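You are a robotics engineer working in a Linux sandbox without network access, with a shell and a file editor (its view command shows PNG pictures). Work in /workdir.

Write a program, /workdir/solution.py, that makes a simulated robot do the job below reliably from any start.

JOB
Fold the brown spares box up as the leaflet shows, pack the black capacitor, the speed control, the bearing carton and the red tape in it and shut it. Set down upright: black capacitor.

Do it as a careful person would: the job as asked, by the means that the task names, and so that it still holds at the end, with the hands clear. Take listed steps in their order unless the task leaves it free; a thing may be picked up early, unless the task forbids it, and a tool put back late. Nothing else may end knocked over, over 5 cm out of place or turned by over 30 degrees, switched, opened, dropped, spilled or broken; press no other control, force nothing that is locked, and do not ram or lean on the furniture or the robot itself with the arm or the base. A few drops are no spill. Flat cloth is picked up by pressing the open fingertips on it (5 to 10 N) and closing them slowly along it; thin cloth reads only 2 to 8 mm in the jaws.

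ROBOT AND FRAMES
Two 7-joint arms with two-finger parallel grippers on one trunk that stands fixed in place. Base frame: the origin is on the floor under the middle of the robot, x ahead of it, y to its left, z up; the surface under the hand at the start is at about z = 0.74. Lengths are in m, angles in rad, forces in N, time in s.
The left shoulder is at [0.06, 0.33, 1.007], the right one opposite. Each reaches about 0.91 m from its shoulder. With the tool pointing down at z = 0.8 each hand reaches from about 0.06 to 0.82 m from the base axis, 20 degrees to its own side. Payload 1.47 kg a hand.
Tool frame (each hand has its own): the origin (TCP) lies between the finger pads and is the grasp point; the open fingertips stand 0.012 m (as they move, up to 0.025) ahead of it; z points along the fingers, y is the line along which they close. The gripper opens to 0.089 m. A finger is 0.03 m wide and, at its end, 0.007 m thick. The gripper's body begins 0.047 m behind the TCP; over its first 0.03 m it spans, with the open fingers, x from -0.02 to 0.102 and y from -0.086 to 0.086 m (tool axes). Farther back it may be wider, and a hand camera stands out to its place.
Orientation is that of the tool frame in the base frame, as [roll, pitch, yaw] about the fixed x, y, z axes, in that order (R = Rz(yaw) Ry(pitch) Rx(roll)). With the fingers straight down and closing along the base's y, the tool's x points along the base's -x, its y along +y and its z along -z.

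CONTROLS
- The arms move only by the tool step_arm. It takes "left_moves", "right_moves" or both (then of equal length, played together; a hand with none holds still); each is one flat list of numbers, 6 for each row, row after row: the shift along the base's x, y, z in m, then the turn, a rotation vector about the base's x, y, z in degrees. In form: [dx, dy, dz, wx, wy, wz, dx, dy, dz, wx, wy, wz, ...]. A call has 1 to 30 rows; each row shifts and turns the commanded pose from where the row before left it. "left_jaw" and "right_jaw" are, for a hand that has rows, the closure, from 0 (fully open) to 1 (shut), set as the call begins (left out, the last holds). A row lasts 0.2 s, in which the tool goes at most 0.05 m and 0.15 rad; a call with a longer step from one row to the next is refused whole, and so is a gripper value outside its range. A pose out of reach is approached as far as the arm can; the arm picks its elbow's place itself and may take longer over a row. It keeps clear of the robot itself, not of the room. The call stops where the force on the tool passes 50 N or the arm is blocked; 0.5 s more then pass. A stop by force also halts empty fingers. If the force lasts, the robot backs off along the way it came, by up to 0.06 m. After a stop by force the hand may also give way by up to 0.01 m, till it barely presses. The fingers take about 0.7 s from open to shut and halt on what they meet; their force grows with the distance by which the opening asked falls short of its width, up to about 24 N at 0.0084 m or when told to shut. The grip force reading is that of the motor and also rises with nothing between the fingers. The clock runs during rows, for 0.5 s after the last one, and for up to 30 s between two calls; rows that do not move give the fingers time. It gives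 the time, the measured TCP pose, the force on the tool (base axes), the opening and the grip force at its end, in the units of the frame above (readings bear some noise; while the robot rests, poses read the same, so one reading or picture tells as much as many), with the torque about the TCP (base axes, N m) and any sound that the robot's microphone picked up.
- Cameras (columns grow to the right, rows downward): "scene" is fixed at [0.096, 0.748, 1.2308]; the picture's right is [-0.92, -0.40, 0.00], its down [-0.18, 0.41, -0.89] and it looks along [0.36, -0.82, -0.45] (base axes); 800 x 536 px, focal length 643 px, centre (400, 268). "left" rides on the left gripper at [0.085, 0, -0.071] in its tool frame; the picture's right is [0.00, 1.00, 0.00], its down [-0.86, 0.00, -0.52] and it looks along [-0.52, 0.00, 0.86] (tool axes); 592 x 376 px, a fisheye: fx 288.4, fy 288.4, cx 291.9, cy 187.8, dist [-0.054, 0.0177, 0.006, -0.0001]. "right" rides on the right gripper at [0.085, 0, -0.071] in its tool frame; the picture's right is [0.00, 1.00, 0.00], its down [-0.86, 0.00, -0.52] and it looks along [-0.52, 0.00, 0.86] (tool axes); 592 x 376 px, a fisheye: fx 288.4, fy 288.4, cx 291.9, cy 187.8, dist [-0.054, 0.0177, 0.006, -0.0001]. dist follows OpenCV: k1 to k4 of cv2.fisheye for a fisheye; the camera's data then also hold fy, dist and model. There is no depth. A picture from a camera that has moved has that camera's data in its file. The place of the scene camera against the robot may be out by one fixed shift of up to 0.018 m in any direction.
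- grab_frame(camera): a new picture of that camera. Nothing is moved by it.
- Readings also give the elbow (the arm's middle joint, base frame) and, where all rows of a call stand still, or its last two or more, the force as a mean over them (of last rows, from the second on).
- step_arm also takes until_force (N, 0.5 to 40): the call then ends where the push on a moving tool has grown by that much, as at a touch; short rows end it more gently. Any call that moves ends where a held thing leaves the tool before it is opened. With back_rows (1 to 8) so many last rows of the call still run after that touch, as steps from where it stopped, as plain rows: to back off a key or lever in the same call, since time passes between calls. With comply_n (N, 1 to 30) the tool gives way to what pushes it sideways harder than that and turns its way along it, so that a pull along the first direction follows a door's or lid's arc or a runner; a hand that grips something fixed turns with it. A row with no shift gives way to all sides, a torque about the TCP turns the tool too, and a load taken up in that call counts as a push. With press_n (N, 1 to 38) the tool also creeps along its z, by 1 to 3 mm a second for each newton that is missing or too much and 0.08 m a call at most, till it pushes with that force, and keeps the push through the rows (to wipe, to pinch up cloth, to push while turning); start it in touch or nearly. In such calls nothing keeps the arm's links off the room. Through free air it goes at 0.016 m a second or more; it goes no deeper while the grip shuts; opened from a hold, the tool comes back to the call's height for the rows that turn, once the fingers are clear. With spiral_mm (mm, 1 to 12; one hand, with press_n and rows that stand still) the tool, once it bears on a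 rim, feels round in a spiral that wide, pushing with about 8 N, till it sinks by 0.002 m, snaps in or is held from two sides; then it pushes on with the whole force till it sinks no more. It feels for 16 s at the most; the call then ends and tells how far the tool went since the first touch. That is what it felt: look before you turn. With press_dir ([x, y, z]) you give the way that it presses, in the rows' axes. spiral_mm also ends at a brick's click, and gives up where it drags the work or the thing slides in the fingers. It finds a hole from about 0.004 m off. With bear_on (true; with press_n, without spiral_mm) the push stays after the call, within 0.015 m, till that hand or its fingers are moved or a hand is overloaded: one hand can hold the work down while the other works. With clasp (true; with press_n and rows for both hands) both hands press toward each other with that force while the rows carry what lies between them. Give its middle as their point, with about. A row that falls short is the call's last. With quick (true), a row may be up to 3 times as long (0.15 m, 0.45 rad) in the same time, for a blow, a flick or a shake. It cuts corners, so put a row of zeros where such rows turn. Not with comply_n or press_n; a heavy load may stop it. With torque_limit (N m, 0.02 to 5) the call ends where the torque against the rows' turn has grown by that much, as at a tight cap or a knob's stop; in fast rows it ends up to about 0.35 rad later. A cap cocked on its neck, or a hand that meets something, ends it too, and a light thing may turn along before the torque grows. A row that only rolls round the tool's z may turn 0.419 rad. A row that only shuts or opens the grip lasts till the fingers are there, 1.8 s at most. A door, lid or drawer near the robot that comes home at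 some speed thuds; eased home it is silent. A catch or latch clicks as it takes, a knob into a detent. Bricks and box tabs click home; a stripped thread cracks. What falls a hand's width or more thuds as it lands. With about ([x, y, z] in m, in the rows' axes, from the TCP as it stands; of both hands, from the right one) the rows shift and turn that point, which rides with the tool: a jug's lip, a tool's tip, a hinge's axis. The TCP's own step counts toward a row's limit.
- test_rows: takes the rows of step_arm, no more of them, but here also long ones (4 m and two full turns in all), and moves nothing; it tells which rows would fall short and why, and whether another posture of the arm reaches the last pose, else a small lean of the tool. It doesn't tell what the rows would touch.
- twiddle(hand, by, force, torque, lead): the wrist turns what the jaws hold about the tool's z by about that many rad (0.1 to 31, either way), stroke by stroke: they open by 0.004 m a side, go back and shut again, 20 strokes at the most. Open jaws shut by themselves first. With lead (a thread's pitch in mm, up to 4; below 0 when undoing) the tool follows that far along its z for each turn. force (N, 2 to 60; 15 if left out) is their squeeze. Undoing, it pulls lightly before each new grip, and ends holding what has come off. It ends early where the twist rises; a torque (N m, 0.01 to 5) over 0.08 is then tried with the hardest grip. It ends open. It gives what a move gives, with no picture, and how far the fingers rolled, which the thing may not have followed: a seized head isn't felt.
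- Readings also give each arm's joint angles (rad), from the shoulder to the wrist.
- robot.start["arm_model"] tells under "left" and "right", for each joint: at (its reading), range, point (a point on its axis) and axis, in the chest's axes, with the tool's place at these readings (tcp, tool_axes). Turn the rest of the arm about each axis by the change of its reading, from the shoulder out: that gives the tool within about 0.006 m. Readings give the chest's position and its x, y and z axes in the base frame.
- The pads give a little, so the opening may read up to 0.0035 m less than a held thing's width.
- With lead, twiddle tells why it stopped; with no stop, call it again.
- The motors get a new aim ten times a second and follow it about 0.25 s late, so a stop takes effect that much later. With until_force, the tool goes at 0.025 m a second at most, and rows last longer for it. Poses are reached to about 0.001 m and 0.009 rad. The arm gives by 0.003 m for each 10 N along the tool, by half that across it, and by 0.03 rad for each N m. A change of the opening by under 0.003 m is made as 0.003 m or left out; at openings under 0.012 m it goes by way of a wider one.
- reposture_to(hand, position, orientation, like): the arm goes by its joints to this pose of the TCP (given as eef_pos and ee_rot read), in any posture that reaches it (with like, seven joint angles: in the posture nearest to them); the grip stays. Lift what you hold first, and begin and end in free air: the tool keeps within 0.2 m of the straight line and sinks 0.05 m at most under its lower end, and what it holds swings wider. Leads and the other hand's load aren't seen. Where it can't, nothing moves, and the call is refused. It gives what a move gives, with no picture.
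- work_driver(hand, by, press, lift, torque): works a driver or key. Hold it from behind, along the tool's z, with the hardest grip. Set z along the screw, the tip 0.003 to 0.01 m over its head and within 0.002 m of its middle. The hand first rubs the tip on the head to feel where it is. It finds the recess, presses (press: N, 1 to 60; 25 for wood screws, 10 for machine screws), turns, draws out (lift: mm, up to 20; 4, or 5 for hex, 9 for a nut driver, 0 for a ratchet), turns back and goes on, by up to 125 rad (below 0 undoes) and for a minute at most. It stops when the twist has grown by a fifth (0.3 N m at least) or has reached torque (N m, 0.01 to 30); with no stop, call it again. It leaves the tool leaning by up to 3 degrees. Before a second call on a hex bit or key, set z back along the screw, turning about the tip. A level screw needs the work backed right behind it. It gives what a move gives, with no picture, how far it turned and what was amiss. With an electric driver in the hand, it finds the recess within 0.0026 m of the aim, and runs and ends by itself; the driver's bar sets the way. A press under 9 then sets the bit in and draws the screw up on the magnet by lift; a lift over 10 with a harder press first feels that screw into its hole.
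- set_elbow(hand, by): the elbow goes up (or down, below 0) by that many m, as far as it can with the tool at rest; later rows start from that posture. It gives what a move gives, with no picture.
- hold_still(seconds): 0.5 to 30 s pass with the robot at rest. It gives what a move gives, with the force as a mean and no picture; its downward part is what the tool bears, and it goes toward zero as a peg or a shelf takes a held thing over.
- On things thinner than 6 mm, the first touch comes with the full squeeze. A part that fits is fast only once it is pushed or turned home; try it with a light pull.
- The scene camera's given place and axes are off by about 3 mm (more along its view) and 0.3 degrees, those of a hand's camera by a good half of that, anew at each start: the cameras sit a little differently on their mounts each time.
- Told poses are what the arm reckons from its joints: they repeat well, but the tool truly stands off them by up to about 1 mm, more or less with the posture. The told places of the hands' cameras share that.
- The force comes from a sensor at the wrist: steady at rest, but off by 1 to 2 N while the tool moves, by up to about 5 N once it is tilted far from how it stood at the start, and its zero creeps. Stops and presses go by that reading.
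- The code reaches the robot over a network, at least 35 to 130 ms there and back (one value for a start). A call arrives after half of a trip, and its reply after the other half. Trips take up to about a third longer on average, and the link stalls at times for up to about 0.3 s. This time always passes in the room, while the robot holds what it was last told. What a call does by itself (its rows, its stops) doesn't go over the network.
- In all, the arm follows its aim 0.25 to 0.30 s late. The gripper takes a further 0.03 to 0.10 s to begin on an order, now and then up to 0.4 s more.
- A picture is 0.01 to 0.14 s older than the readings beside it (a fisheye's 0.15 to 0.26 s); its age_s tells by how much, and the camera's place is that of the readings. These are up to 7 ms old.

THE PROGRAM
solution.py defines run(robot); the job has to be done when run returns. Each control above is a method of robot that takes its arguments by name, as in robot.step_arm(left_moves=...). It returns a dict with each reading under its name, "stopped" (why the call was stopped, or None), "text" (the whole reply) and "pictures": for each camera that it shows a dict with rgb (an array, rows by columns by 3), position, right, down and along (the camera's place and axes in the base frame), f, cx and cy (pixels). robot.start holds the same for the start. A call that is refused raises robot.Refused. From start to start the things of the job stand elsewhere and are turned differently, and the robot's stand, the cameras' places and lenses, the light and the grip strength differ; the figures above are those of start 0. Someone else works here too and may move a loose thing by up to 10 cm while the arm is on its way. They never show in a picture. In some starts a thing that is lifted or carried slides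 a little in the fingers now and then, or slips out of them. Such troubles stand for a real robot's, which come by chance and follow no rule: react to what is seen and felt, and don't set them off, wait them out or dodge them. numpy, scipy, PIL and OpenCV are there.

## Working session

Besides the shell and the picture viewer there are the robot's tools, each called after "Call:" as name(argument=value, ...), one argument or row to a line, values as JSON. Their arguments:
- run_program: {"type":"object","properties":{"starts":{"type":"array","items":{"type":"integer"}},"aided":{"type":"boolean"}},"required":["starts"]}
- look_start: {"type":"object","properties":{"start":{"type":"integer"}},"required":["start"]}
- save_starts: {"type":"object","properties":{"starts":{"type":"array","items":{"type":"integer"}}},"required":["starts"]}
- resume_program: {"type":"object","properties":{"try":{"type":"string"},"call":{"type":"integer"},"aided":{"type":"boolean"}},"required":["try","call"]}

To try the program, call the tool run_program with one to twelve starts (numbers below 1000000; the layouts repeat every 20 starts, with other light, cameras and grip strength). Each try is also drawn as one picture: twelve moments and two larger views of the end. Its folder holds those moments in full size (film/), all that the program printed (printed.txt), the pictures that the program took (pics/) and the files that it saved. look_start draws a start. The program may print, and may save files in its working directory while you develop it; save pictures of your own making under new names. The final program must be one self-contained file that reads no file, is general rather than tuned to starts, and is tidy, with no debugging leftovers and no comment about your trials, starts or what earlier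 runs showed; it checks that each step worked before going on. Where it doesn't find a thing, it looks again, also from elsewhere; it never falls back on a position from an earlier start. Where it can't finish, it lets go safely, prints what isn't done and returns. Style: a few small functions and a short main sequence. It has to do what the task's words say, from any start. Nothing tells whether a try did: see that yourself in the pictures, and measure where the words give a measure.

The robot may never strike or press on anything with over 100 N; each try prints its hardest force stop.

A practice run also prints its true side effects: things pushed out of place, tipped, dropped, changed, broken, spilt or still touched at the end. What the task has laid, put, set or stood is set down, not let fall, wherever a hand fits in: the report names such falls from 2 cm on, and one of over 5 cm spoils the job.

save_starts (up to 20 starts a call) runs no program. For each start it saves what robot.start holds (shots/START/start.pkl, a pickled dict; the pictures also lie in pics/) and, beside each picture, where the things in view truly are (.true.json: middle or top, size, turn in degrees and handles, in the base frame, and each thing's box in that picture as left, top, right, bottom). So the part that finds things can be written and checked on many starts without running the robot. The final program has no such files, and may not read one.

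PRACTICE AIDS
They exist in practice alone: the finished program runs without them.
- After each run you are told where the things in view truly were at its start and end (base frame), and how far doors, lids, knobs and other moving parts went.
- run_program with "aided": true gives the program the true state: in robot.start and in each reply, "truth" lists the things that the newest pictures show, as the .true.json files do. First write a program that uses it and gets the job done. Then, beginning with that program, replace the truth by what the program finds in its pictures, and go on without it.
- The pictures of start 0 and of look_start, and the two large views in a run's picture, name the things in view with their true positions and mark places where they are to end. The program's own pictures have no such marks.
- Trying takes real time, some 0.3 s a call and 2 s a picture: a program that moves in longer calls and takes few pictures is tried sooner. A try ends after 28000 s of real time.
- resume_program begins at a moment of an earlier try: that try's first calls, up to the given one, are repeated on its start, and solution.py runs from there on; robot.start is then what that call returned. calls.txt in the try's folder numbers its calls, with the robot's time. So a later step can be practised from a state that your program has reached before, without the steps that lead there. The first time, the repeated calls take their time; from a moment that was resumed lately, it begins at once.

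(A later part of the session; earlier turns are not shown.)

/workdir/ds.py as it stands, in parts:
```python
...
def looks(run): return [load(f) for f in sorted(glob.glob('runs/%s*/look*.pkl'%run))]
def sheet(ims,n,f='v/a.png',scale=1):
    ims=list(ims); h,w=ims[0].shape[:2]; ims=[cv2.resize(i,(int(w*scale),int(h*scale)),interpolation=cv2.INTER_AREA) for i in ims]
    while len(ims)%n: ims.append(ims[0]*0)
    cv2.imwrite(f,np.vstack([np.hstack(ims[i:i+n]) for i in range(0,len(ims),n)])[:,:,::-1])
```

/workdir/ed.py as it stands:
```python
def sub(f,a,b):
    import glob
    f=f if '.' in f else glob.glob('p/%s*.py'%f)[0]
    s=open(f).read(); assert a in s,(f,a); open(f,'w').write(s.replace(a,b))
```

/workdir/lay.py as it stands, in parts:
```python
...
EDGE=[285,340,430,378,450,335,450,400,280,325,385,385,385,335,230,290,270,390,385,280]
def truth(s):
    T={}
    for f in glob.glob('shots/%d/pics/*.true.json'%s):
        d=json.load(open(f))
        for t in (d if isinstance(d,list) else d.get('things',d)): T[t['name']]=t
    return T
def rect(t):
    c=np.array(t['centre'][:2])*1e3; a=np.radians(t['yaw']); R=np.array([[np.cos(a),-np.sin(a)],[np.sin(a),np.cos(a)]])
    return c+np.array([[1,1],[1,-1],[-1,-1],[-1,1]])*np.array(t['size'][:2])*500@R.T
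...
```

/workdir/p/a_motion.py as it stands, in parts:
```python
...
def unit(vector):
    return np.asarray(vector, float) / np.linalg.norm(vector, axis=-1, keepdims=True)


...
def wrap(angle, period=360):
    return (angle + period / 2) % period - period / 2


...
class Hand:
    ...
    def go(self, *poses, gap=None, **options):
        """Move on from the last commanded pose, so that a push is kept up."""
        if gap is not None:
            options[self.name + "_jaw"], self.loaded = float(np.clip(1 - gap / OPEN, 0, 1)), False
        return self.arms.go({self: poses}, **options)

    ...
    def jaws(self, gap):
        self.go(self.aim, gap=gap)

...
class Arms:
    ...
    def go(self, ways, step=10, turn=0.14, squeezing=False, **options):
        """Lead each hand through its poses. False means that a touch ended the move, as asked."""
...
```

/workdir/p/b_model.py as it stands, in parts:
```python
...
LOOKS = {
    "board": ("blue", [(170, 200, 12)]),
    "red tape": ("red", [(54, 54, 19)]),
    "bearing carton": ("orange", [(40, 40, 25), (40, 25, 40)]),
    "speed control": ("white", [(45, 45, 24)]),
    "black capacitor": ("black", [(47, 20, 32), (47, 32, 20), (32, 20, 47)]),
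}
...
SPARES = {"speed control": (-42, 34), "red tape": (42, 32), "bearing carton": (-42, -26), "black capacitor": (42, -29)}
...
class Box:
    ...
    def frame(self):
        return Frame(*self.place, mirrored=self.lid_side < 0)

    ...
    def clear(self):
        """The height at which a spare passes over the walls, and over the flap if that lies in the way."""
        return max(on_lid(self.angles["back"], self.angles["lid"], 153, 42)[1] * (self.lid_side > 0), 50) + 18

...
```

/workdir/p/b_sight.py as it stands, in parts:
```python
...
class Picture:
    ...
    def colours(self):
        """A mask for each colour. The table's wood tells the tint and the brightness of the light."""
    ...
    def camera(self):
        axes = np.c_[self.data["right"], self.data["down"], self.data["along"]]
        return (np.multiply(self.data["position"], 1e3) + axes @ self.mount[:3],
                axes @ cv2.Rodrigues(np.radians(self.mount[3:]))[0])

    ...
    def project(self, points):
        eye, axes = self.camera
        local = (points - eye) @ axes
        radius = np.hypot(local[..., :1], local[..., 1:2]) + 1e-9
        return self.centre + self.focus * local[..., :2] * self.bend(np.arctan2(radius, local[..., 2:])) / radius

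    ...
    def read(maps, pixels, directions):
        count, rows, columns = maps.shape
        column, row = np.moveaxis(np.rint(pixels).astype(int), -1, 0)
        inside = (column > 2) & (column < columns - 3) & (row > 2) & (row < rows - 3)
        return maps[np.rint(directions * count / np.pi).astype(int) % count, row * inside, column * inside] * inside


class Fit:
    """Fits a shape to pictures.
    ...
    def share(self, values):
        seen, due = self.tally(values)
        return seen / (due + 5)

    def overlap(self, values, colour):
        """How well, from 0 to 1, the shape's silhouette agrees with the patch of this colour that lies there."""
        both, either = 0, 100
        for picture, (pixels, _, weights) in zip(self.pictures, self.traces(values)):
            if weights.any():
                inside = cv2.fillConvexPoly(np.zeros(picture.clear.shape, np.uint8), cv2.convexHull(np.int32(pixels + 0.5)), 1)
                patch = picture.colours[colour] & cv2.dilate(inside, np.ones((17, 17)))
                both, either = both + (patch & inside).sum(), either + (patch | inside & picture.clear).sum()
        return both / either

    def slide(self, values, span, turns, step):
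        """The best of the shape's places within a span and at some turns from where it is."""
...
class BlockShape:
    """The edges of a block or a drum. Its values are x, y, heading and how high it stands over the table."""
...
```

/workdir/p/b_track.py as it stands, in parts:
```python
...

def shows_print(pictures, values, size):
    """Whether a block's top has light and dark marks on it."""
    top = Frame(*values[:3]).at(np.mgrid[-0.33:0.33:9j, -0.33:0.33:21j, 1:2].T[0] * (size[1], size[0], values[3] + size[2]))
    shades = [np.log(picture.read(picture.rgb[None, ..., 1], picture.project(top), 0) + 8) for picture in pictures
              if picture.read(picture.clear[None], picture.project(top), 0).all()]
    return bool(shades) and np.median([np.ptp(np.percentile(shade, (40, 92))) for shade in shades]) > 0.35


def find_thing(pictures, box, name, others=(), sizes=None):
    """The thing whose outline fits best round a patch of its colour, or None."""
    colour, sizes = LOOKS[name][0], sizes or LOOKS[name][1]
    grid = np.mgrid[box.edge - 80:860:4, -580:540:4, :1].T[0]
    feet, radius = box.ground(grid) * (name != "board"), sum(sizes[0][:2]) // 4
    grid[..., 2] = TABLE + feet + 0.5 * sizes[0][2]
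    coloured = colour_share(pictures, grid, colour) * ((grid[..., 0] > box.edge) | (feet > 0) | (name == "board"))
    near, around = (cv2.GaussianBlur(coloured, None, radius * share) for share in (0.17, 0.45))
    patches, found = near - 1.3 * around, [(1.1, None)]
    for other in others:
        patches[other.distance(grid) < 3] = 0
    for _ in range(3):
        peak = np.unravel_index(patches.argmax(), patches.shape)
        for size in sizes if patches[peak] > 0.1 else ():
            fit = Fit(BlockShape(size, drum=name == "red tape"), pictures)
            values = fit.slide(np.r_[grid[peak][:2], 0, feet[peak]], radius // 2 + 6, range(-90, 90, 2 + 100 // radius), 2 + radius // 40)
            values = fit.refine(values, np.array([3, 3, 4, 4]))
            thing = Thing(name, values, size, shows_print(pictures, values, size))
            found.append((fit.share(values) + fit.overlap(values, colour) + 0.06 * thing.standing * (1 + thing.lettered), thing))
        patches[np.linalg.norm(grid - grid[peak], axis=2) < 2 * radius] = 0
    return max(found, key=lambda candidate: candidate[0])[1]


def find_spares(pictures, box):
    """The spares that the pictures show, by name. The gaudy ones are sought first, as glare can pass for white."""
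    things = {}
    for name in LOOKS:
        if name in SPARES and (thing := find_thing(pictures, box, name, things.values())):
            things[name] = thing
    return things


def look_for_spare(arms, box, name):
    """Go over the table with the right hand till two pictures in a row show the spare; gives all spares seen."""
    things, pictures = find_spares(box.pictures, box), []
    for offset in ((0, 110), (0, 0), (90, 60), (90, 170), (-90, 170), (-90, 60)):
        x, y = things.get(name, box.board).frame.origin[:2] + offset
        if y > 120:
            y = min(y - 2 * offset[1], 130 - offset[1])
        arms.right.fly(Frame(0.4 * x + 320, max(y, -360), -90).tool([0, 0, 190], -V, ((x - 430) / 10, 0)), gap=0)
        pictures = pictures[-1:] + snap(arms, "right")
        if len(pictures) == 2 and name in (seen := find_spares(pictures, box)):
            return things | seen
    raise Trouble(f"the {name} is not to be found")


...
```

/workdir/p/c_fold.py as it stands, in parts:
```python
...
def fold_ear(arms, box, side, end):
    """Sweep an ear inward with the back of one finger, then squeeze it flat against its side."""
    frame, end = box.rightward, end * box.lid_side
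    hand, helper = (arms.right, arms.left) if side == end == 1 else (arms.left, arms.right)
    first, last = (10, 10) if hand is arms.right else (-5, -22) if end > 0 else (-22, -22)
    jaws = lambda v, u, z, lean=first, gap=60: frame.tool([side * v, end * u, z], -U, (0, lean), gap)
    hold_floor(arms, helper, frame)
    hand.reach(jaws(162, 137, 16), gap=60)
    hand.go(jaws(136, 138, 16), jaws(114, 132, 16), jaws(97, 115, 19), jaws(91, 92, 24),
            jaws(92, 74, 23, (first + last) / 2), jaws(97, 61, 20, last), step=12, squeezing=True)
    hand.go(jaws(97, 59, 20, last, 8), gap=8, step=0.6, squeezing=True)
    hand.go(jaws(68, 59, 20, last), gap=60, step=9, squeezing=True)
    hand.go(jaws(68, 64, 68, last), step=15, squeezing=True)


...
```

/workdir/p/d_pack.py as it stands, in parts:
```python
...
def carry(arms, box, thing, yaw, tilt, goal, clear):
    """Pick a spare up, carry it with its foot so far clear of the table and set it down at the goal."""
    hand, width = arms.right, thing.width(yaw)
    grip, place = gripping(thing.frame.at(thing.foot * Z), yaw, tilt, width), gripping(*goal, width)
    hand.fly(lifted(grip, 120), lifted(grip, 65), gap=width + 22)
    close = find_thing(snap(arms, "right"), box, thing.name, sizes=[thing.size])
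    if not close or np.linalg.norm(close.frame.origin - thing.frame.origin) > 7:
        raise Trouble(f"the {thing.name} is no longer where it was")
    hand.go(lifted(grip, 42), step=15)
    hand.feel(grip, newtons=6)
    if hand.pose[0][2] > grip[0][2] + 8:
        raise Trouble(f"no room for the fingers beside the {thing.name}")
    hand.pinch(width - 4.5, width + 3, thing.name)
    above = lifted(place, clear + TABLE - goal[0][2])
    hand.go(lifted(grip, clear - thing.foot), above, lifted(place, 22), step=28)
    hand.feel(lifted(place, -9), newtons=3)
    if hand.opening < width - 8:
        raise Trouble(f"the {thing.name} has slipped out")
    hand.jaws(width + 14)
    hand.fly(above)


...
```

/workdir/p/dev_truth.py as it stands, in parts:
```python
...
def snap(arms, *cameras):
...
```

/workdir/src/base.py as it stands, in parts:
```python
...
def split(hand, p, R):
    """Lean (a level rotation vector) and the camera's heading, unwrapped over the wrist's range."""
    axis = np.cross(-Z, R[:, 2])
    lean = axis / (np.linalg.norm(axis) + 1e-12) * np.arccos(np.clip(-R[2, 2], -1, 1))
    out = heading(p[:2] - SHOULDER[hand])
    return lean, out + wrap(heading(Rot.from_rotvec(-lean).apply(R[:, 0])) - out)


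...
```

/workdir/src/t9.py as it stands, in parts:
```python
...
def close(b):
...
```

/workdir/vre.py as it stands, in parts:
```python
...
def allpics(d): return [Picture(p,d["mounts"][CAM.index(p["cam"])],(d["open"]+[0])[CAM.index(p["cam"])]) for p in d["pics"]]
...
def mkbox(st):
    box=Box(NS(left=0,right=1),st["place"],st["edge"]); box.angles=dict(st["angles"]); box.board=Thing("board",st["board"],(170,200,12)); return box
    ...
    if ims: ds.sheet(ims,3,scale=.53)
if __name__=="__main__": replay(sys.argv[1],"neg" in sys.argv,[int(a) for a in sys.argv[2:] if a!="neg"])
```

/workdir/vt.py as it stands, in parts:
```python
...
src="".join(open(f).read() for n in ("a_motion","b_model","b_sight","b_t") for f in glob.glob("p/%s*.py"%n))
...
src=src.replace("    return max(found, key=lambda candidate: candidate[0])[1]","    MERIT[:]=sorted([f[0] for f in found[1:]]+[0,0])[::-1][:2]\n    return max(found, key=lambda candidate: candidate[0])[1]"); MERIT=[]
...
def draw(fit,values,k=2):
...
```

View /workdir/v/a.png

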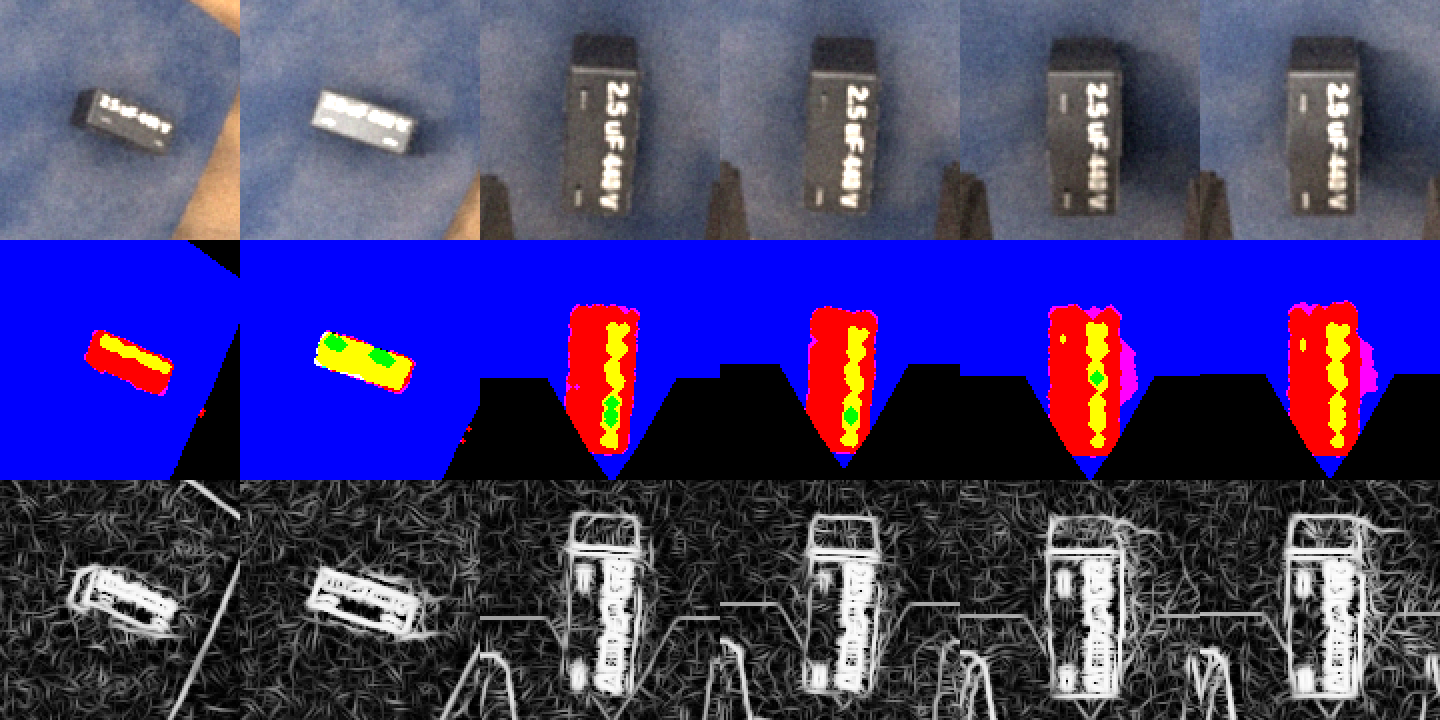

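```bash
cd /workdir && cat vitem.py; cat > vsp.py <<'EOF'
"""vsp.py RUN... : errors of the spares found in saved looks (prints the doubtful ones)"""
exec(open("vre.py").read().split("if __name__")[0])
src2=src[src.index("def shows_print"):src.index("def find_thing")].replace("shows_print","print_value").replace("> 0.35",""); exec(src2)
ST={}
for run in sys.argv[1:]:
    L=ds.looks(run); T={}
    for k,d in enumerate(L):
        T.update(d["truth"])
        if not d["tag"].startswith("pack"): continue
        P=allpics(d)[:2]; kind="box" if d["tag"]=="pack" else "two" if "look_for" in d["tag"] else "close"
        if kind=="two":
            if "look_for" not in L[k-1]["tag"]: continue
            P+=allpics(L[k-1])
        box=mkbox(d["state"]); F={}; names=list(LOOKS)[1:]
        if kind=="close": names=[min(names,key=lambda n: np.linalg.norm(P[0].project(np.array(T[n]["centre"])*1e3)-(292,200)))]
        for n in names:
            th=find_thing(P,box,n,F.values(),sizes=LOOKS[n][1][:1] if kind=="close" else None); tt=T.get(n); e=y=99
            if th:
                F[n]=th; e=np.hypot(*(th.frame.origin-np.array(tt["centre"])*1e3)[:2]); y=0 if "tape" in n else abs(wrap(th.frame.yaw-tt["yaw"],180 if "cap" in n else 90))
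            ST.setdefault((kind,n),[]).append((MERIT[0],e,y))
            if not th or e>4 or y>8 or not th.standing or "cap" in n and not th.lettered or MERIT[0]<1.3:
                print(run,k,kind,n,"%.2f/%.2f e%.0f y%.0f"%(*MERIT,e,y),th and (th.size,th.lettered))
for k,v in sorted(ST.items()):
    v=np.array(v); print(k,len(v),"merit min %.2f med %.2f  e med %.1f max %.1f  yaw max %.0f"%(v[:,0].min(),np.median(v[:,0]),np.median(v[:,1]),v[:,1].max(),v[:,2].max()))
EOF
python3 - <<'EOF'
from ed import sub
sub('b_sight','''    def slide(self, values, span, turns, step):
        """The best of the shape's places within a span and at some turns from where it is."""''','''    def slide(self, values, span, turns, step, colour=None):
        """The best of the shape's places within a span and at some turns, by its edges and its colour, if given."""''')
sub('b_sight','''                scores[k] += ((picture.read(maps, pixels, directions) - 0.4) * counts).sum(1)
''','''                within = 0.85 * pixels + 0.15 * pixels.mean(1, keepdims=True)
                tinted = picture.read(picture.colours[colour][None], within, 0) - 0.5 if colour else 0
                scores[k] += ((picture.read(maps, pixels, directions) - 0.4 + tinted) * counts).sum(1)
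''')
sub('b_track','''            values = fit.slide(np.r_[grid[peak][:2], 0, feet[peak]], radius // 2 + 6, range(-90, 90, 2 + 100 // radius), 2 + radius // 40)
''','''            values, turns = np.r_[grid[peak][:2], 0, feet[peak]], range(-90, 90, 2 + 100 // radius)
            values = fit.slide(values, radius // 2 + 6, turns, 2 + radius // 40, colour)
''')
EOF
export OMP_NUM_THREADS=1; (python3 vsp.py 054_start20 055_start14 > /tmp/a.txt & python3 vsp.py 055_start4 > /tmp/b.txt; wait); cat /tmp/a.txt /tmp/b.txt
```

```text
exec(open("vt.py").read())
from types import SimpleNamespace as NS
DEBUG=os.environ.get("D")
for r,edge in [(a.split(":")[0],int(a.split(":")[1])) for a in sys.argv[1:]]:
    box=None; T={}
    for k,d in enumerate(ds.looks(r)):
        T.update(d["truth"])
        if "brown spares box" in d["truth"] and len(d["pics"])>1:
            tp=true_place(d["truth"])
            if box is None: box=Box(NS(left=0,right=1),tp,edge)
            box.place=tp; box.angles.update(true_angles(d["truth"],box.lid_side))
        if DEBUG and k not in (0,int(DEBUG)): continue
        if not (d["tag"] in ("survey","board","pack") or d["tag"].startswith("close")): continue
        P=pics(d); t=time.time(); out=[]
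        if k==0:
            box.board=find_thing(P,box,"board"); print("edge",find_edge(P),edge,"board",box.board and (box.board.frame.origin,round(box.board.frame.yaw),round(box.board.foot)),T.get("spares board",{}).get("centre"))
        F={}
        for n in list(LOOKS)[1:]:
            th=find_thing(P,box,n,F.values()); tt=T[n]
            if th:
                F[n]=th; out.append("%s %.1f/%.1f %.0f,%.0f z%.0f y%.0f%s"%(n.split()[1][:4],*MERIT,*(th.frame.origin-np.array(tt["centre"])*1e3)[:2],th.foot+740-tt["foot_top_z"][0]*1e3,wrap(th.frame.yaw-tt["yaw"],180 if "cap" in n else 90)*("tape" not in n),"" if th.size==LOOKS[n][1][0] else " LYING"))
        print(k,d["tag"][-8:],"%.0fs"%(time.time()-t)," | ".join(out))
054_start20 27 two speed control 0.93/0.84 e99 y99 None
054_start20 31 two speed control 1.21/0.89 e4 y3 ((45, 45, 24), np.True_)
054_start20 35 two bearing carton 1.13/1.08 e6 y4 ((40, 40, 25), False)
054_start20 35 two speed control 1.07/0.83 e99 y99 None
054_start20 36 close black capacitor 1.66/0.86 e2 y1 ((47, 20, 32), False)
055_start14 26 two speed control 1.19/0.86 e1 y2 ((45, 45, 24), np.True_)
055_start14 30 two speed control 1.12/0.82 e5 y1 ((45, 45, 24), np.True_)
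055_start14 34 two speed control 1.45/1.32 e365 y6 ((45, 45, 24), False)
055_start14 35 close black capacitor 1.51/1.08 e4 y0 ((47, 20, 32), False)
('box', 'bearing carton') 8 merit min 1.66 med 1.75  e med 1.5 max 3.2  yaw max 2
('box', 'black capacitor') 8 merit min 1.40 med 1.59  e med 1.4 max 2.1  yaw max 6
('box', 'red tape') 8 merit min 1.54 med 1.60  e med 1.3 max 3.4  yaw max 0
('box', 'speed control') 8 merit min 1.61 med 1.66  e med 0.7 max 0.8  yaw max 1
('close', 'bearing carton') 2 merit min 1.92 med 1.93  e med 0.8 max 1.1  yaw max 1
('close', 'black capacitor') 2 merit min 1.51 med 1.58  e med 2.8 max 3.6  yaw max 1
('close', 'red tape') 2 merit min 1.58 med 1.59  e med 1.0 max 1.3  yaw max 0
('close', 'speed control') 2 merit min 1.94 med 1.95  e med 0.7 max 0.7  yaw max 1
('two', 'bearing carton') 8 merit min 1.13 med 1.90  e med 0.6 max 5.7  yaw max 4
('two', 'black capacitor') 8 merit min 1.58 med 1.63  e med 0.7 max 1.1  yaw max 2
('two', 'red tape') 8 merit min 1.56 med 1.64  e med 1.3 max 2.9  yaw max 0
('two', 'speed control') 8 merit min 0.93 med 1.20  e med 4.4 max 364.7  yaw max 99
055_start4 38 close black capacitor 1.17/1.04 e268 y23 ((47, 20, 32), np.True_)
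055_start4 42 close black capacitor 1.32/0.74 e2 y1 ((47, 20, 32), False)
055_start4 46 close black capacitor 1.35/1.08 e6 y1 ((47, 20, 32), False)
055_start4 50 close black capacitor 1.54/0.33 e13 y2 ((47, 20, 32), False)
055_start4 54 close black capacitor 1.49/0.34 e14 y8 ((47, 20, 32), False)
055_start4 58 close black capacitor 1.18/0.34 e18 y24 ((47, 20, 32), False)
055_start4 62 close black capacitor 1.57/0.33 e13 y1 ((47, 20, 32), False)
('box', 'bearing carton') 10 merit min 1.52 med 1.81  e med 1.3 max 1.5  yaw max 1
('box', 'black capacitor') 10 merit min 1.41 med 1.55  e med 0.6 max 1.7  yaw max 3
('box', 'red tape') 10 merit min 1.50 med 1.56  e med 2.3 max 2.4  yaw max 0
('box', 'speed control') 10 merit min 1.59 med 1.65  e med 2.0 max 2.2  yaw max 1
('close', 'bearing carton') 1 merit min 1.90 med 1.90  e med 0.9 max 0.9  yaw max 1
('close', 'black capacitor') 7 merit min 1.17 med 1.35  e med 13.4 max 268.1  yaw max 24
('close', 'red tape') 1 merit min 1.54 med 1.54  e med 1.1 max 1.1  yaw max 0
('close', 'speed control') 1 merit min 1.95 med 1.95  e med 0.9 max 0.9  yaw max 1
('two', 'bearing carton') 10 merit min 1.50 med 1.57  e med 1.8 max 2.6  yaw max 1
('two', 'black capacitor') 10 merit min 1.37 med 1.47  e med 1.3 max 2.6  yaw max 2
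('two', 'red tape') 10 merit min 1.57 med 1.61  e med 2.7 max 3.1  yaw max 0
('two', 'speed control') 10 merit min 1.47 med 1.52  e med 2.1 max 3.0  yaw max 2
```

```bash
cd /workdir && cat > vone.py <<'EOF'
"""vone.py RUN name k1 k2..: candidates and masks"""
exec(open("vre.py").read().split("if __name__")[0])
L=ds.looks(sys.argv[1]); n=[k for k in LOOKS if sys.argv[2] in k][0]; ks=[int(a) for a in sys.argv[3:]]
P=sum([allpics(L[k])[:2] for k in ks],[]); box=mkbox(L[ks[0]]["state"])
th=find_thing(P,box,n); print(MERIT)
fit=Fit(BlockShape(th.size,"tape" in n),P); v=np.r_[th.frame.origin[:2],th.frame.yaw,th.foot]
ds.sheet(draw(fit,v)+[cv2.resize(np.dstack([p.colours[LOOKS[n][0]][:260]]*3).astype(np.uint8)*255,None,fx=2,fy=2) for p in P],len(P),scale=.7)
EOF
D=1 python3 vone.py 055_start14 speed 33 34
```

```text
    speed control (45, 45, 24) [486.8 190.9 -86.3   2.2] 0.73 0.47
    speed control (45, 45, 24) [ 661.3 -126.3   -4.9   -1. ] 0.69 0.70
    speed control (45, 45, 24) [676.8 161.8 -92.7   0.5] 0.43 0.51
[np.float64(1.4532683401872277), np.float64(1.3232489285822329)]
```

View /workdir/v/a.png

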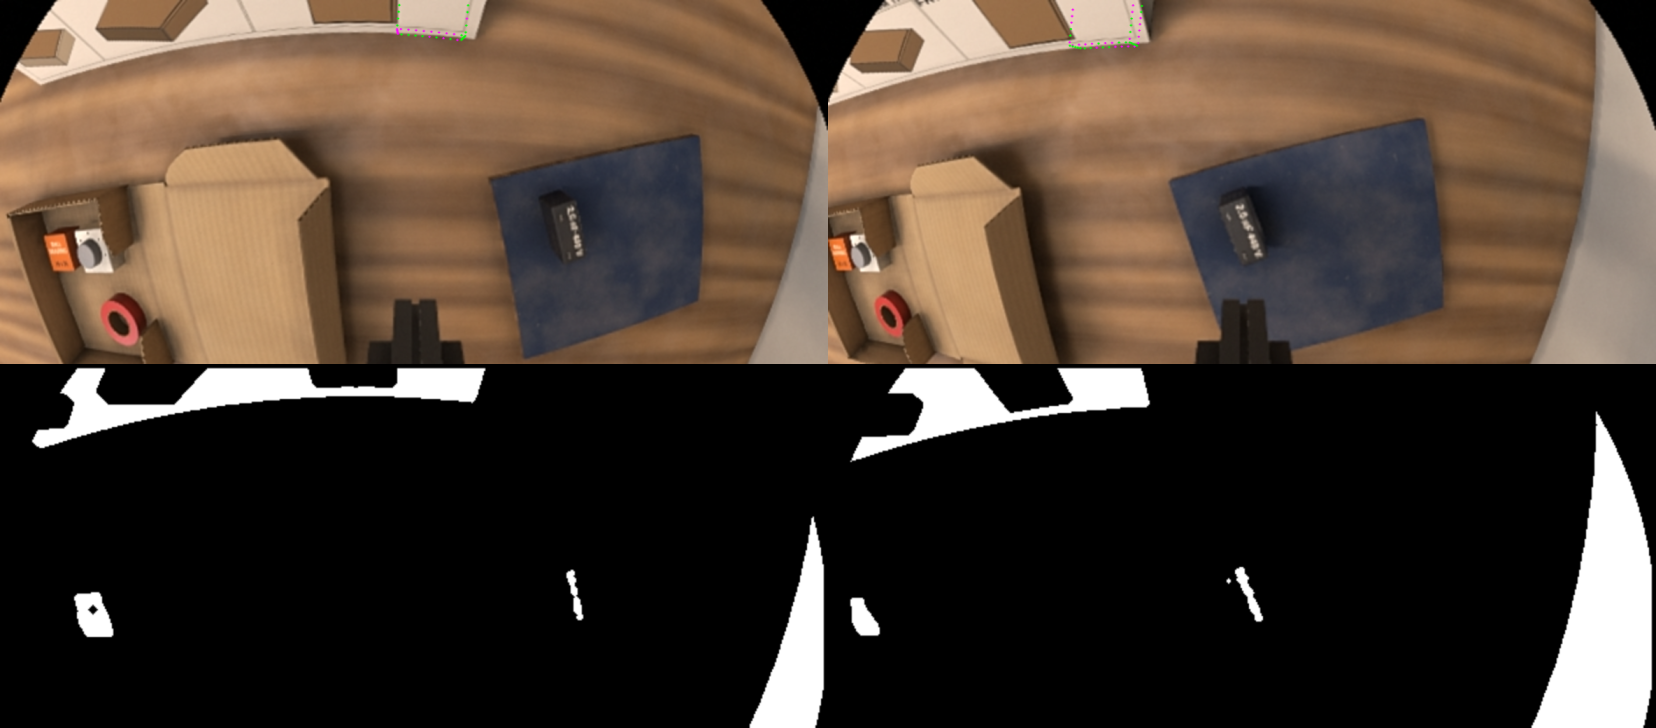

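```bash
cd /workdir && python3 - <<'EOF'
from ed import sub
sub('b_sight','''                inside = cv2.fillConvexPoly(np.zeros(picture.clear.shape, np.uint8), cv2.convexHull(np.int32(pixels + 0.5)), 1)
                patch = picture.colours[colour] & cv2.dilate(inside, np.ones((17, 17)))
                both, either = both + (patch & inside).sum(), either + (patch | inside & picture.clear).sum()
''','''                hull = cv2.convexHull(np.int32(pixels + 0.5))
                inside = cv2.fillConvexPoly(np.zeros(picture.clear.shape, np.uint8), hull, 1)
                patch = picture.colours[colour] & cv2.dilate(inside, np.ones((33, 33)))
                unseen = max(cv2.contourArea(hull) - (inside & picture.clear).sum(), 0)
                both, either = both + (patch & inside).sum(), either + (patch | inside & picture.clear).sum() + unseen / 2
''')
EOF
export OMP_NUM_THREADS=1; (python3 vsp.py 054_start20 055_start14 > /tmp/a.txt & python3 vsp.py 055_start4 > /tmp/b.txt; wait); cat /tmp/a.txt /tmp/b.txt
cat > vclose.py <<'EOF'
exec(open("vre.py").read().split("if __name__")[0])
for run in sys.argv[1:]:
    L=ds.looks(run); T={}
    for k,d in enumerate(L):
        T.update(d["truth"])
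        if "carry" not in d["tag"]: continue
        P=allpics(d); n=min(SPARES,key=lambda n: np.linalg.norm(P[0].project(np.array(T[n]["centre"])*1e3)-(292,200)))
        fit=Fit(BlockShape(LOOKS[n][1][0],"tape" in n),P); v=np.r_[np.array(T[n]["centre"][:2])*1e3,T[n]["yaw"],T[n]["foot_top_z"][0]*1e3-740]
        r=P[0].camera[1][:2,0]; r=unit(r); f=r[::-1]*(1,-1)
        print(run,k,n,"%.2f+%.2f"%(fit.overlap(v,LOOKS[n][0]),fit.share(v)),*["| %d:"%s+" ".join("%.2f+%.1f"%(fit.overlap(w:=v+np.r_[s*a,0,0],LOOKS[n][0]),fit.share(w)) for a in (r,f,-f)) for s in (4,10,20)])
EOF
python3 vclose.py 054_start20 055_start14 055_start4
```

```text
054_start20 27 two speed control 0.91/0.67 e99 y99 None
054_start20 31 two speed control 1.21/0.73 e4 y3 ((45, 45, 24), np.True_)
054_start20 35 two bearing carton 1.11/0.97 e6 y4 ((40, 40, 25), False)
054_start20 35 two speed control 1.02/0.69 e99 y99 None
054_start20 36 close black capacitor 1.65/0.74 e2 y1 ((47, 20, 32), False)
055_start14 26 two speed control 1.19/0.71 e1 y2 ((45, 45, 24), np.True_)
055_start14 30 two speed control 1.11/0.65 e5 y1 ((45, 45, 24), np.True_)
055_start14 34 two speed control 1.33/1.32 e365 y6 ((45, 45, 24), False)
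055_start14 35 close black capacitor 1.49/0.93 e4 y0 ((47, 20, 32), False)
('box', 'bearing carton') 8 merit min 1.66 med 1.75  e med 1.5 max 3.2  yaw max 2
('box', 'black capacitor') 8 merit min 1.40 med 1.48  e med 1.4 max 2.1  yaw max 6
('box', 'red tape') 8 merit min 1.54 med 1.58  e med 1.3 max 3.4  yaw max 0
('box', 'speed control') 8 merit min 1.61 med 1.66  e med 0.7 max 0.8  yaw max 1
('close', 'bearing carton') 2 merit min 1.92 med 1.93  e med 0.8 max 1.1  yaw max 1
('close', 'black capacitor') 2 merit min 1.49 med 1.57  e med 2.8 max 3.6  yaw max 1
('close', 'red tape') 2 merit min 1.58 med 1.59  e med 1.0 max 1.3  yaw max 0
('close', 'speed control') 2 merit min 1.94 med 1.95  e med 0.7 max 0.7  yaw max 1
('two', 'bearing carton') 8 merit min 1.11 med 1.90  e med 0.6 max 5.7  yaw max 4
('two', 'black capacitor') 8 merit min 1.57 med 1.62  e med 0.7 max 1.1  yaw max 2
('two', 'red tape') 8 merit min 1.56 med 1.64  e med 1.3 max 2.9  yaw max 0
('two', 'speed control') 8 merit min 0.91 med 1.20  e med 4.4 max 364.7  yaw max 99
055_start4 38 close black capacitor 1.02/0.84 e99 y99 None
055_start4 42 close black capacitor 1.31/0.63 e2 y1 ((47, 20, 32), False)
055_start4 46 close black capacitor 1.30/0.98 e6 y1 ((47, 20, 32), False)
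055_start4 50 close black capacitor 1.47/0.32 e13 y2 ((47, 20, 32), False)
055_start4 54 close black capacitor 1.40/0.33 e14 y8 ((47, 20, 32), False)
055_start4 58 close black capacitor 1.05/0.33 e99 y99 None
055_start4 62 close black capacitor 1.50/0.32 e13 y1 ((47, 20, 32), False)
('box', 'bearing carton') 10 merit min 1.33 med 1.81  e med 1.3 max 1.5  yaw max 1
('box', 'black capacitor') 10 merit min 1.41 med 1.55  e med 0.6 max 1.7  yaw max 3
('box', 'red tape') 10 merit min 1.50 med 1.56  e med 2.3 max 2.4  yaw max 0
('box', 'speed control') 10 merit min 1.59 med 1.63  e med 2.0 max 2.2  yaw max 1
('close', 'bearing carton') 1 merit min 1.90 med 1.90  e med 0.9 max 0.9  yaw max 1
('close', 'black capacitor') 7 merit min 1.02 med 1.31  e med 13.4 max 99.0  yaw max 99
('close', 'red tape') 1 merit min 1.54 med 1.54  e med 1.1 max 1.1  yaw max 0
('close', 'speed control') 1 merit min 1.95 med 1.95  e med 0.9 max 0.9  yaw max 1
('two', 'bearing carton') 10 merit min 1.50 med 1.57  e med 1.8 max 2.6  yaw max 1
('two', 'black capacitor') 10 merit min 1.36 med 1.46  e med 1.3 max 2.6  yaw max 2
('two', 'red tape') 10 merit min 1.57 med 1.60  e med 2.7 max 3.1  yaw max 0
('two', 'speed control') 10 merit min 1.47 med 1.49  e med 2.1 max 3.0  yaw max 2
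055_start14 23 speed control 0.89+0.72 | 4:0.79+0.5 0.80+0.5 0.86+0.6 | 10:0.62+0.5 0.64+0.5 0.69+0.4 | 20:0.46+0.5 0.51+0.4 0.50+0.3
055_start14 27 red tape 0.62+0.81 | 4:0.55+0.4 0.51+0.5 0.60+0.6 | 10:0.39+0.2 0.36+0.3 0.44+0.2 | 20:0.28+0.2 0.23+0.3 0.31+0.1
055_start14 31 bearing carton 0.90+0.76 | 4:0.79+0.5 0.77+0.6 0.85+0.5 | 10:0.61+0.5 0.61+0.5 0.67+0.4 | 20:0.43+0.5 0.46+0.6 0.46+0.4
055_start14 35 black capacitor 0.70+0.74 | 4:0.70+0.5 0.72+0.6 0.69+0.6 | 10:0.41+0.2 0.65+0.7 0.59+0.6 | 20:0.14+0.4 0.49+0.5 0.43+0.5
055_start4 26 speed control 0.94+0.87 | 4:0.79+0.5 0.85+0.6 0.82+0.5 | 10:0.63+0.5 0.69+0.5 0.65+0.3 | 20:0.47+0.5 0.53+0.4 0.48+0.3
055_start4 30 red tape 0.61+0.68 | 4:0.53+0.3 0.60+0.5 0.51+0.3 | 10:0.37+0.3 0.44+0.1 0.37+0.2 | 20:0.28+0.2 0.26+0.3 0.30+0.2
055_start4 34 bearing carton 0.91+0.84 | 4:0.75+0.6 0.85+0.4 0.78+0.4 | 10:0.57+0.5 0.67+0.5 0.61+0.4 | 20:0.40+0.5 0.50+0.6 0.43+0.4
055_start4 38 black capacitor 0.00+0.00 | 4:0.00+0.0 0.00+0.0 0.00+0.0 | 10:0.00+0.0 0.00+0.0 0.00+0.0 | 20:0.00+0.1 0.00+0.0 0.00+0.1
055_start4 42 black capacitor 0.66+0.56 | 4:0.51+0.3 0.68+0.5 0.61+0.3 | 10:0.28+0.3 0.72+0.5 0.50+0.3 | 20:0.05+0.4 0.55+0.5 0.36+0.2
055_start4 46 black capacitor 0.66+0.56 | 4:0.50+0.3 0.68+0.5 0.61+0.4 | 10:0.27+0.4 0.73+0.4 0.50+0.4 | 20:0.04+0.3 0.57+0.4 0.35+0.3
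055_start4 50 black capacitor 0.67+0.42 | 4:0.64+0.3 0.69+0.5 0.61+0.5 | 10:0.37+0.2 0.73+0.5 0.50+0.4 | 20:0.11+0.3 0.58+0.4 0.34+0.4
055_start4 54 black capacitor 0.66+0.38 | 4:0.65+0.3 0.68+0.5 0.61+0.5 | 10:0.39+0.2 0.72+0.4 0.50+0.4 | 20:0.11+0.4 0.58+0.5 0.35+0.3
055_start4 58 black capacitor 0.66+0.39 | 4:0.66+0.2 0.69+0.6 0.61+0.4 | 10:0.40+0.1 0.72+0.5 0.50+0.4 | 20:0.13+0.4 0.58+0.5 0.35+0.4
055_start4 62 black capacitor 0.69+0.40 | 4:0.66+0.3 0.71+0.5 0.63+0.5 | 10:0.38+0.1 0.75+0.5 0.51+0.4 | 20:0.11+0.4 0.59+0.5 0.36+0.3
```

```bash
cd /workdir && cat > /tmp/sz.py <<'EOF'
exec(open("vre.py").read().split("if __name__")[0])
ims=[]
for run,k in (("055_start4",50),("055_start4",42),("055_start14",35),("055_start14",33),("055_start14",31),("055_start14",27),("055_start14",23),("055_start4",36)):
    d=ds.looks(run)[k]; P=allpics(d); T=d["truth"]; n="black capacitor"; print(T[n])
    v=np.r_[np.array(T[n]["centre"][:2])*1e3,T[n]["yaw"],T[n]["foot_top_z"][0]*1e3-740]
    fit=Fit(BlockShape((47,20,32)),P)
    x,y=(P[0].project(np.array(T[n]["centre"])*1e3)*4).astype(int)+200
    ims.append(np.pad(draw(fit,v,4)[0],((200,200),(200,200),(0,0)))[y-200:y+200,x-200:x+200])
ds.sheet([np.clip(i*1.8,0,255).astype(np.uint8) for i in ims],4)
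EOF
python3 /tmp/sz.py | head -2
```

```text
{'name': 'black capacitor', 'centre': [0.63, -0.15, 0.768], 'size': [0.047, 0.02, 0.032], 'yaw': -157.0, 'tilt': 0, 'foot_top_z': [0.752, 0.784]}
{'name': 'black capacitor', 'centre': [0.633, -0.172, 0.768], 'size': [0.047, 0.02, 0.032], 'yaw': -108.0, 'tilt': 0, 'foot_top_z': [0.752, 0.784]}
```

View /workdir/v/a.png

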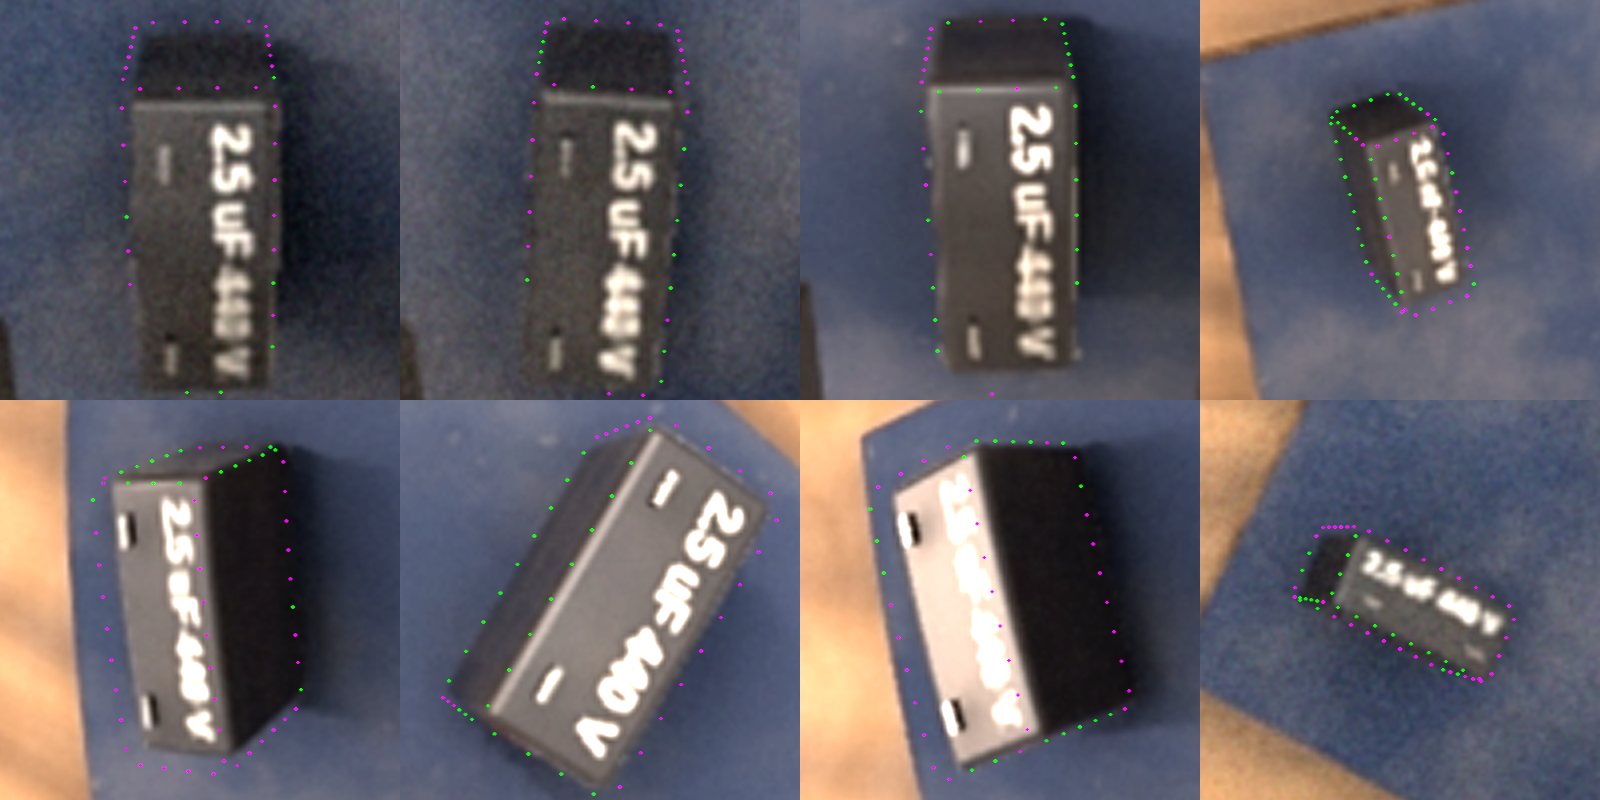

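```bash
cd /workdir && python3 - <<'EOF'
from ed import sub
sub('b_model','[(47, 20, 32), (47, 32, 20), (32, 20, 47)]','[(47, 20, 30), (47, 30, 20), (30, 20, 47)]')
sub('b_track','''    patches, found = near - 1.3 * around, [(1.1, None)]''','''    patches, found = near - 1.3 * around, [(1.3, None)]''')
sub('b_track','''            found.append((fit.share(values) + fit.overlap(values, colour) + 0.06 * thing.standing * (1 + thing.lettered), thing))
''','''            likely = 0.2 * (feet[peak] > 0) + 0.06 * thing.standing * (1 + thing.lettered)
            found.append((fit.share(values) + fit.overlap(values, colour) + likely, thing))
''')
sub('b_track','def find_thing(pictures, box, name, others=(), sizes=None):','def find_thing(pictures, box, name, others=()):')
sub('b_track','colour, sizes = LOOKS[name][0], sizes or LOOKS[name][1]','colour, sizes = LOOKS[name]')
sub('b_track','''def find_spares(pictures, box):''','''def still_there(pictures, thing):
    """Whether the patch of the thing's colour lies where the thing was seen, rather than beside that or elsewhere."""
    fit = Fit(BlockShape(thing.size, drum=thing.name == "red tape"), pictures)
    here, *beside = (fit.overlap([*thing.frame.origin[:2] + 12 * shift, thing.frame.yaw, thing.foot], LOOKS[thing.name][0])
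                     for shift in (0, U, -U, V, -V))
    return here > max(0.8 * max(beside), 0.3)


def find_spares(pictures, box):''')
sub('d_','''    close = find_thing(snap(arms, "right"), box, thing.name, sizes=[thing.size])
    if not close or np.linalg.norm(close.frame.origin - thing.frame.origin) > 7:
''','''    if not still_there(snap(arms, "right"), thing):
''')
sub('vsp.py','''        if kind=="close": names=[min(names,key=lambda n: np.linalg.norm(P[0].project(np.array(T[n]["centre"])*1e3)-(292,200)))]
''','''        if kind=="close": continue
''')
sub('vsp.py',',sizes=LOOKS[n][1][:1] if kind=="close" else None','')
sub('vsp.py','MERIT[0]<1.3','MERIT[0]<1.5')
sub('c_','''    hand.go(jaws(68, 59, 20, last), gap=60, step=9, squeezing=True)
    hand.go(jaws(68, 64, 68, last), step=15, squeezing=True)''','''    hand.go(jaws(61, 59, 20, last), gap=76, step=9, squeezing=True)
    hand.go(jaws(61, 64, 68, last), step=15, squeezing=True)''')
EOF
cat lay.py; python3 - <<'EOF'
import lay,numpy as np
for n in range(20):
    T=lay.truth(n); b=T["brown spares box"]; c=np.array(b["centre"][:2])*1e3
    B=lay.rect(T["spares board"]) if "spares board" in T else None
    print(n,c,"yaw",b["yaw"]+90,"edge",lay.EDGE[n],"board x",None if B is None else (B[:,0].min().round(),B[:,0].max().round(),"ymax",B[:,1].max().round()))
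EOF
```

```text
import json,glob,numpy as np
EDGE=[285,340,430,378,450,335,450,400,280,325,385,385,385,335,230,290,270,390,385,280]
def truth(s):
    T={}
    for f in glob.glob('shots/%d/pics/*.true.json'%s):
        d=json.load(open(f))
        for t in (d if isinstance(d,list) else d.get('things',d)): T[t['name']]=t
    return T
def rect(t):
    c=np.array(t['centre'][:2])*1e3; a=np.radians(t['yaw']); R=np.array([[np.cos(a),-np.sin(a)],[np.sin(a),np.cos(a)]])
    return c+np.array([[1,1],[1,-1],[-1,-1],[-1,1]])*np.array(t['size'][:2])*500@R.T
if __name__=='__main__':
  for s in range(20):
    T=truth(s); b=T['brown spares box']
    it=[T[n] for n in ('black capacitor','speed control','bearing carton','red tape') if n in T]
    P=np.array([t['centre'][:2] for t in it])*1e3
    print(s,EDGE[s],'box',np.round(np.array(b['centre'])*1e3),(b['yaw']+90+180)%360-180,'items',P.mean(0).round(),'maxy',P[:,1].max(),'far',np.hypot(*(P-[60,-330]).T).max().round(), 'board',rect(T['spares board']).round().tolist() if 'spares board' in T else None, [t['foot_top_z'][0] for t in it][:1], b['size'])
0 [479. 177.] yaw 242.0 edge 285 board x (np.float64(347.0), np.float64(609.0), 'ymax', np.float64(-176.0))
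1 [524. 255.] yaw -77.0 edge 340 board x (np.float64(474.0), np.float64(736.0), 'ymax', np.float64(-128.0))
2 [598. 137.] yaw 243.0 edge 430 board x (np.float64(460.0), np.float64(716.0), 'ymax', np.float64(-172.0))
3 [589. 152.] yaw 256.0 edge 378 board x None
4 [637. 304.] yaw 80.0 edge 450 board x (np.float64(507.0), np.float64(763.0), 'ymax', np.float64(-28.0))
5 [473. 209.] yaw 254.0 edge 335 board x (np.float64(509.0), np.float64(763.0), 'ymax', np.float64(-198.0))
6 [601. 200.] yaw -66.0 edge 450 board x (np.float64(514.0), np.float64(738.0), 'ymax', np.float64(-215.0))
7 [520. 246.] yaw 86.0 edge 400 board x (np.float64(548.0), np.float64(734.0), 'ymax', np.float64(-106.0))
8 [464. 246.] yaw 257.0 edge 280 board x None
9 [487. 237.] yaw -79.0 edge 325 board x (np.float64(335.0), np.float64(591.0), 'ymax', np.float64(-121.0))
10 [601. 348.] yaw -85.0 edge 385 board x (np.float64(446.0), np.float64(708.0), 'ymax', np.float64(-74.0))
11 [555. 196.] yaw -81.0 edge 385 board x (np.float64(564.0), np.float64(794.0), 'ymax', np.float64(-176.0))
12 [526. 193.] yaw -73.0 edge 385 board x (np.float64(385.0), np.float64(595.0), 'ymax', np.float64(-130.0))
13 [539. 297.] yaw 263.0 edge 335 board x (np.float64(504.0), np.float64(734.0), 'ymax', np.float64(-123.0))
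14 [367. 205.] yaw 264.0 edge 230 board x (np.float64(370.0), np.float64(588.0), 'ymax', np.float64(-168.0))
15 [467. 227.] yaw 74.0 edge 290 board x (np.float64(323.0), np.float64(547.0), 'ymax', np.float64(-162.0))
16 [416. 212.] yaw 263.0 edge 270 board x (np.float64(313.0), np.float64(527.0), 'ymax', np.float64(-157.0))
17 [621. 338.] yaw 254.0 edge 390 board x (np.float64(466.0), np.float64(708.0), 'ymax', np.float64(-110.0))
18 [608. 299.] yaw 232.0 edge 385 board x (np.float64(470.0), np.float64(690.0), 'ymax', np.float64(-149.0))
19 [429. 166.] yaw 252.0 edge 280 board x (np.float64(364.0), np.float64(560.0), 'ymax', np.float64(-190.0))
```

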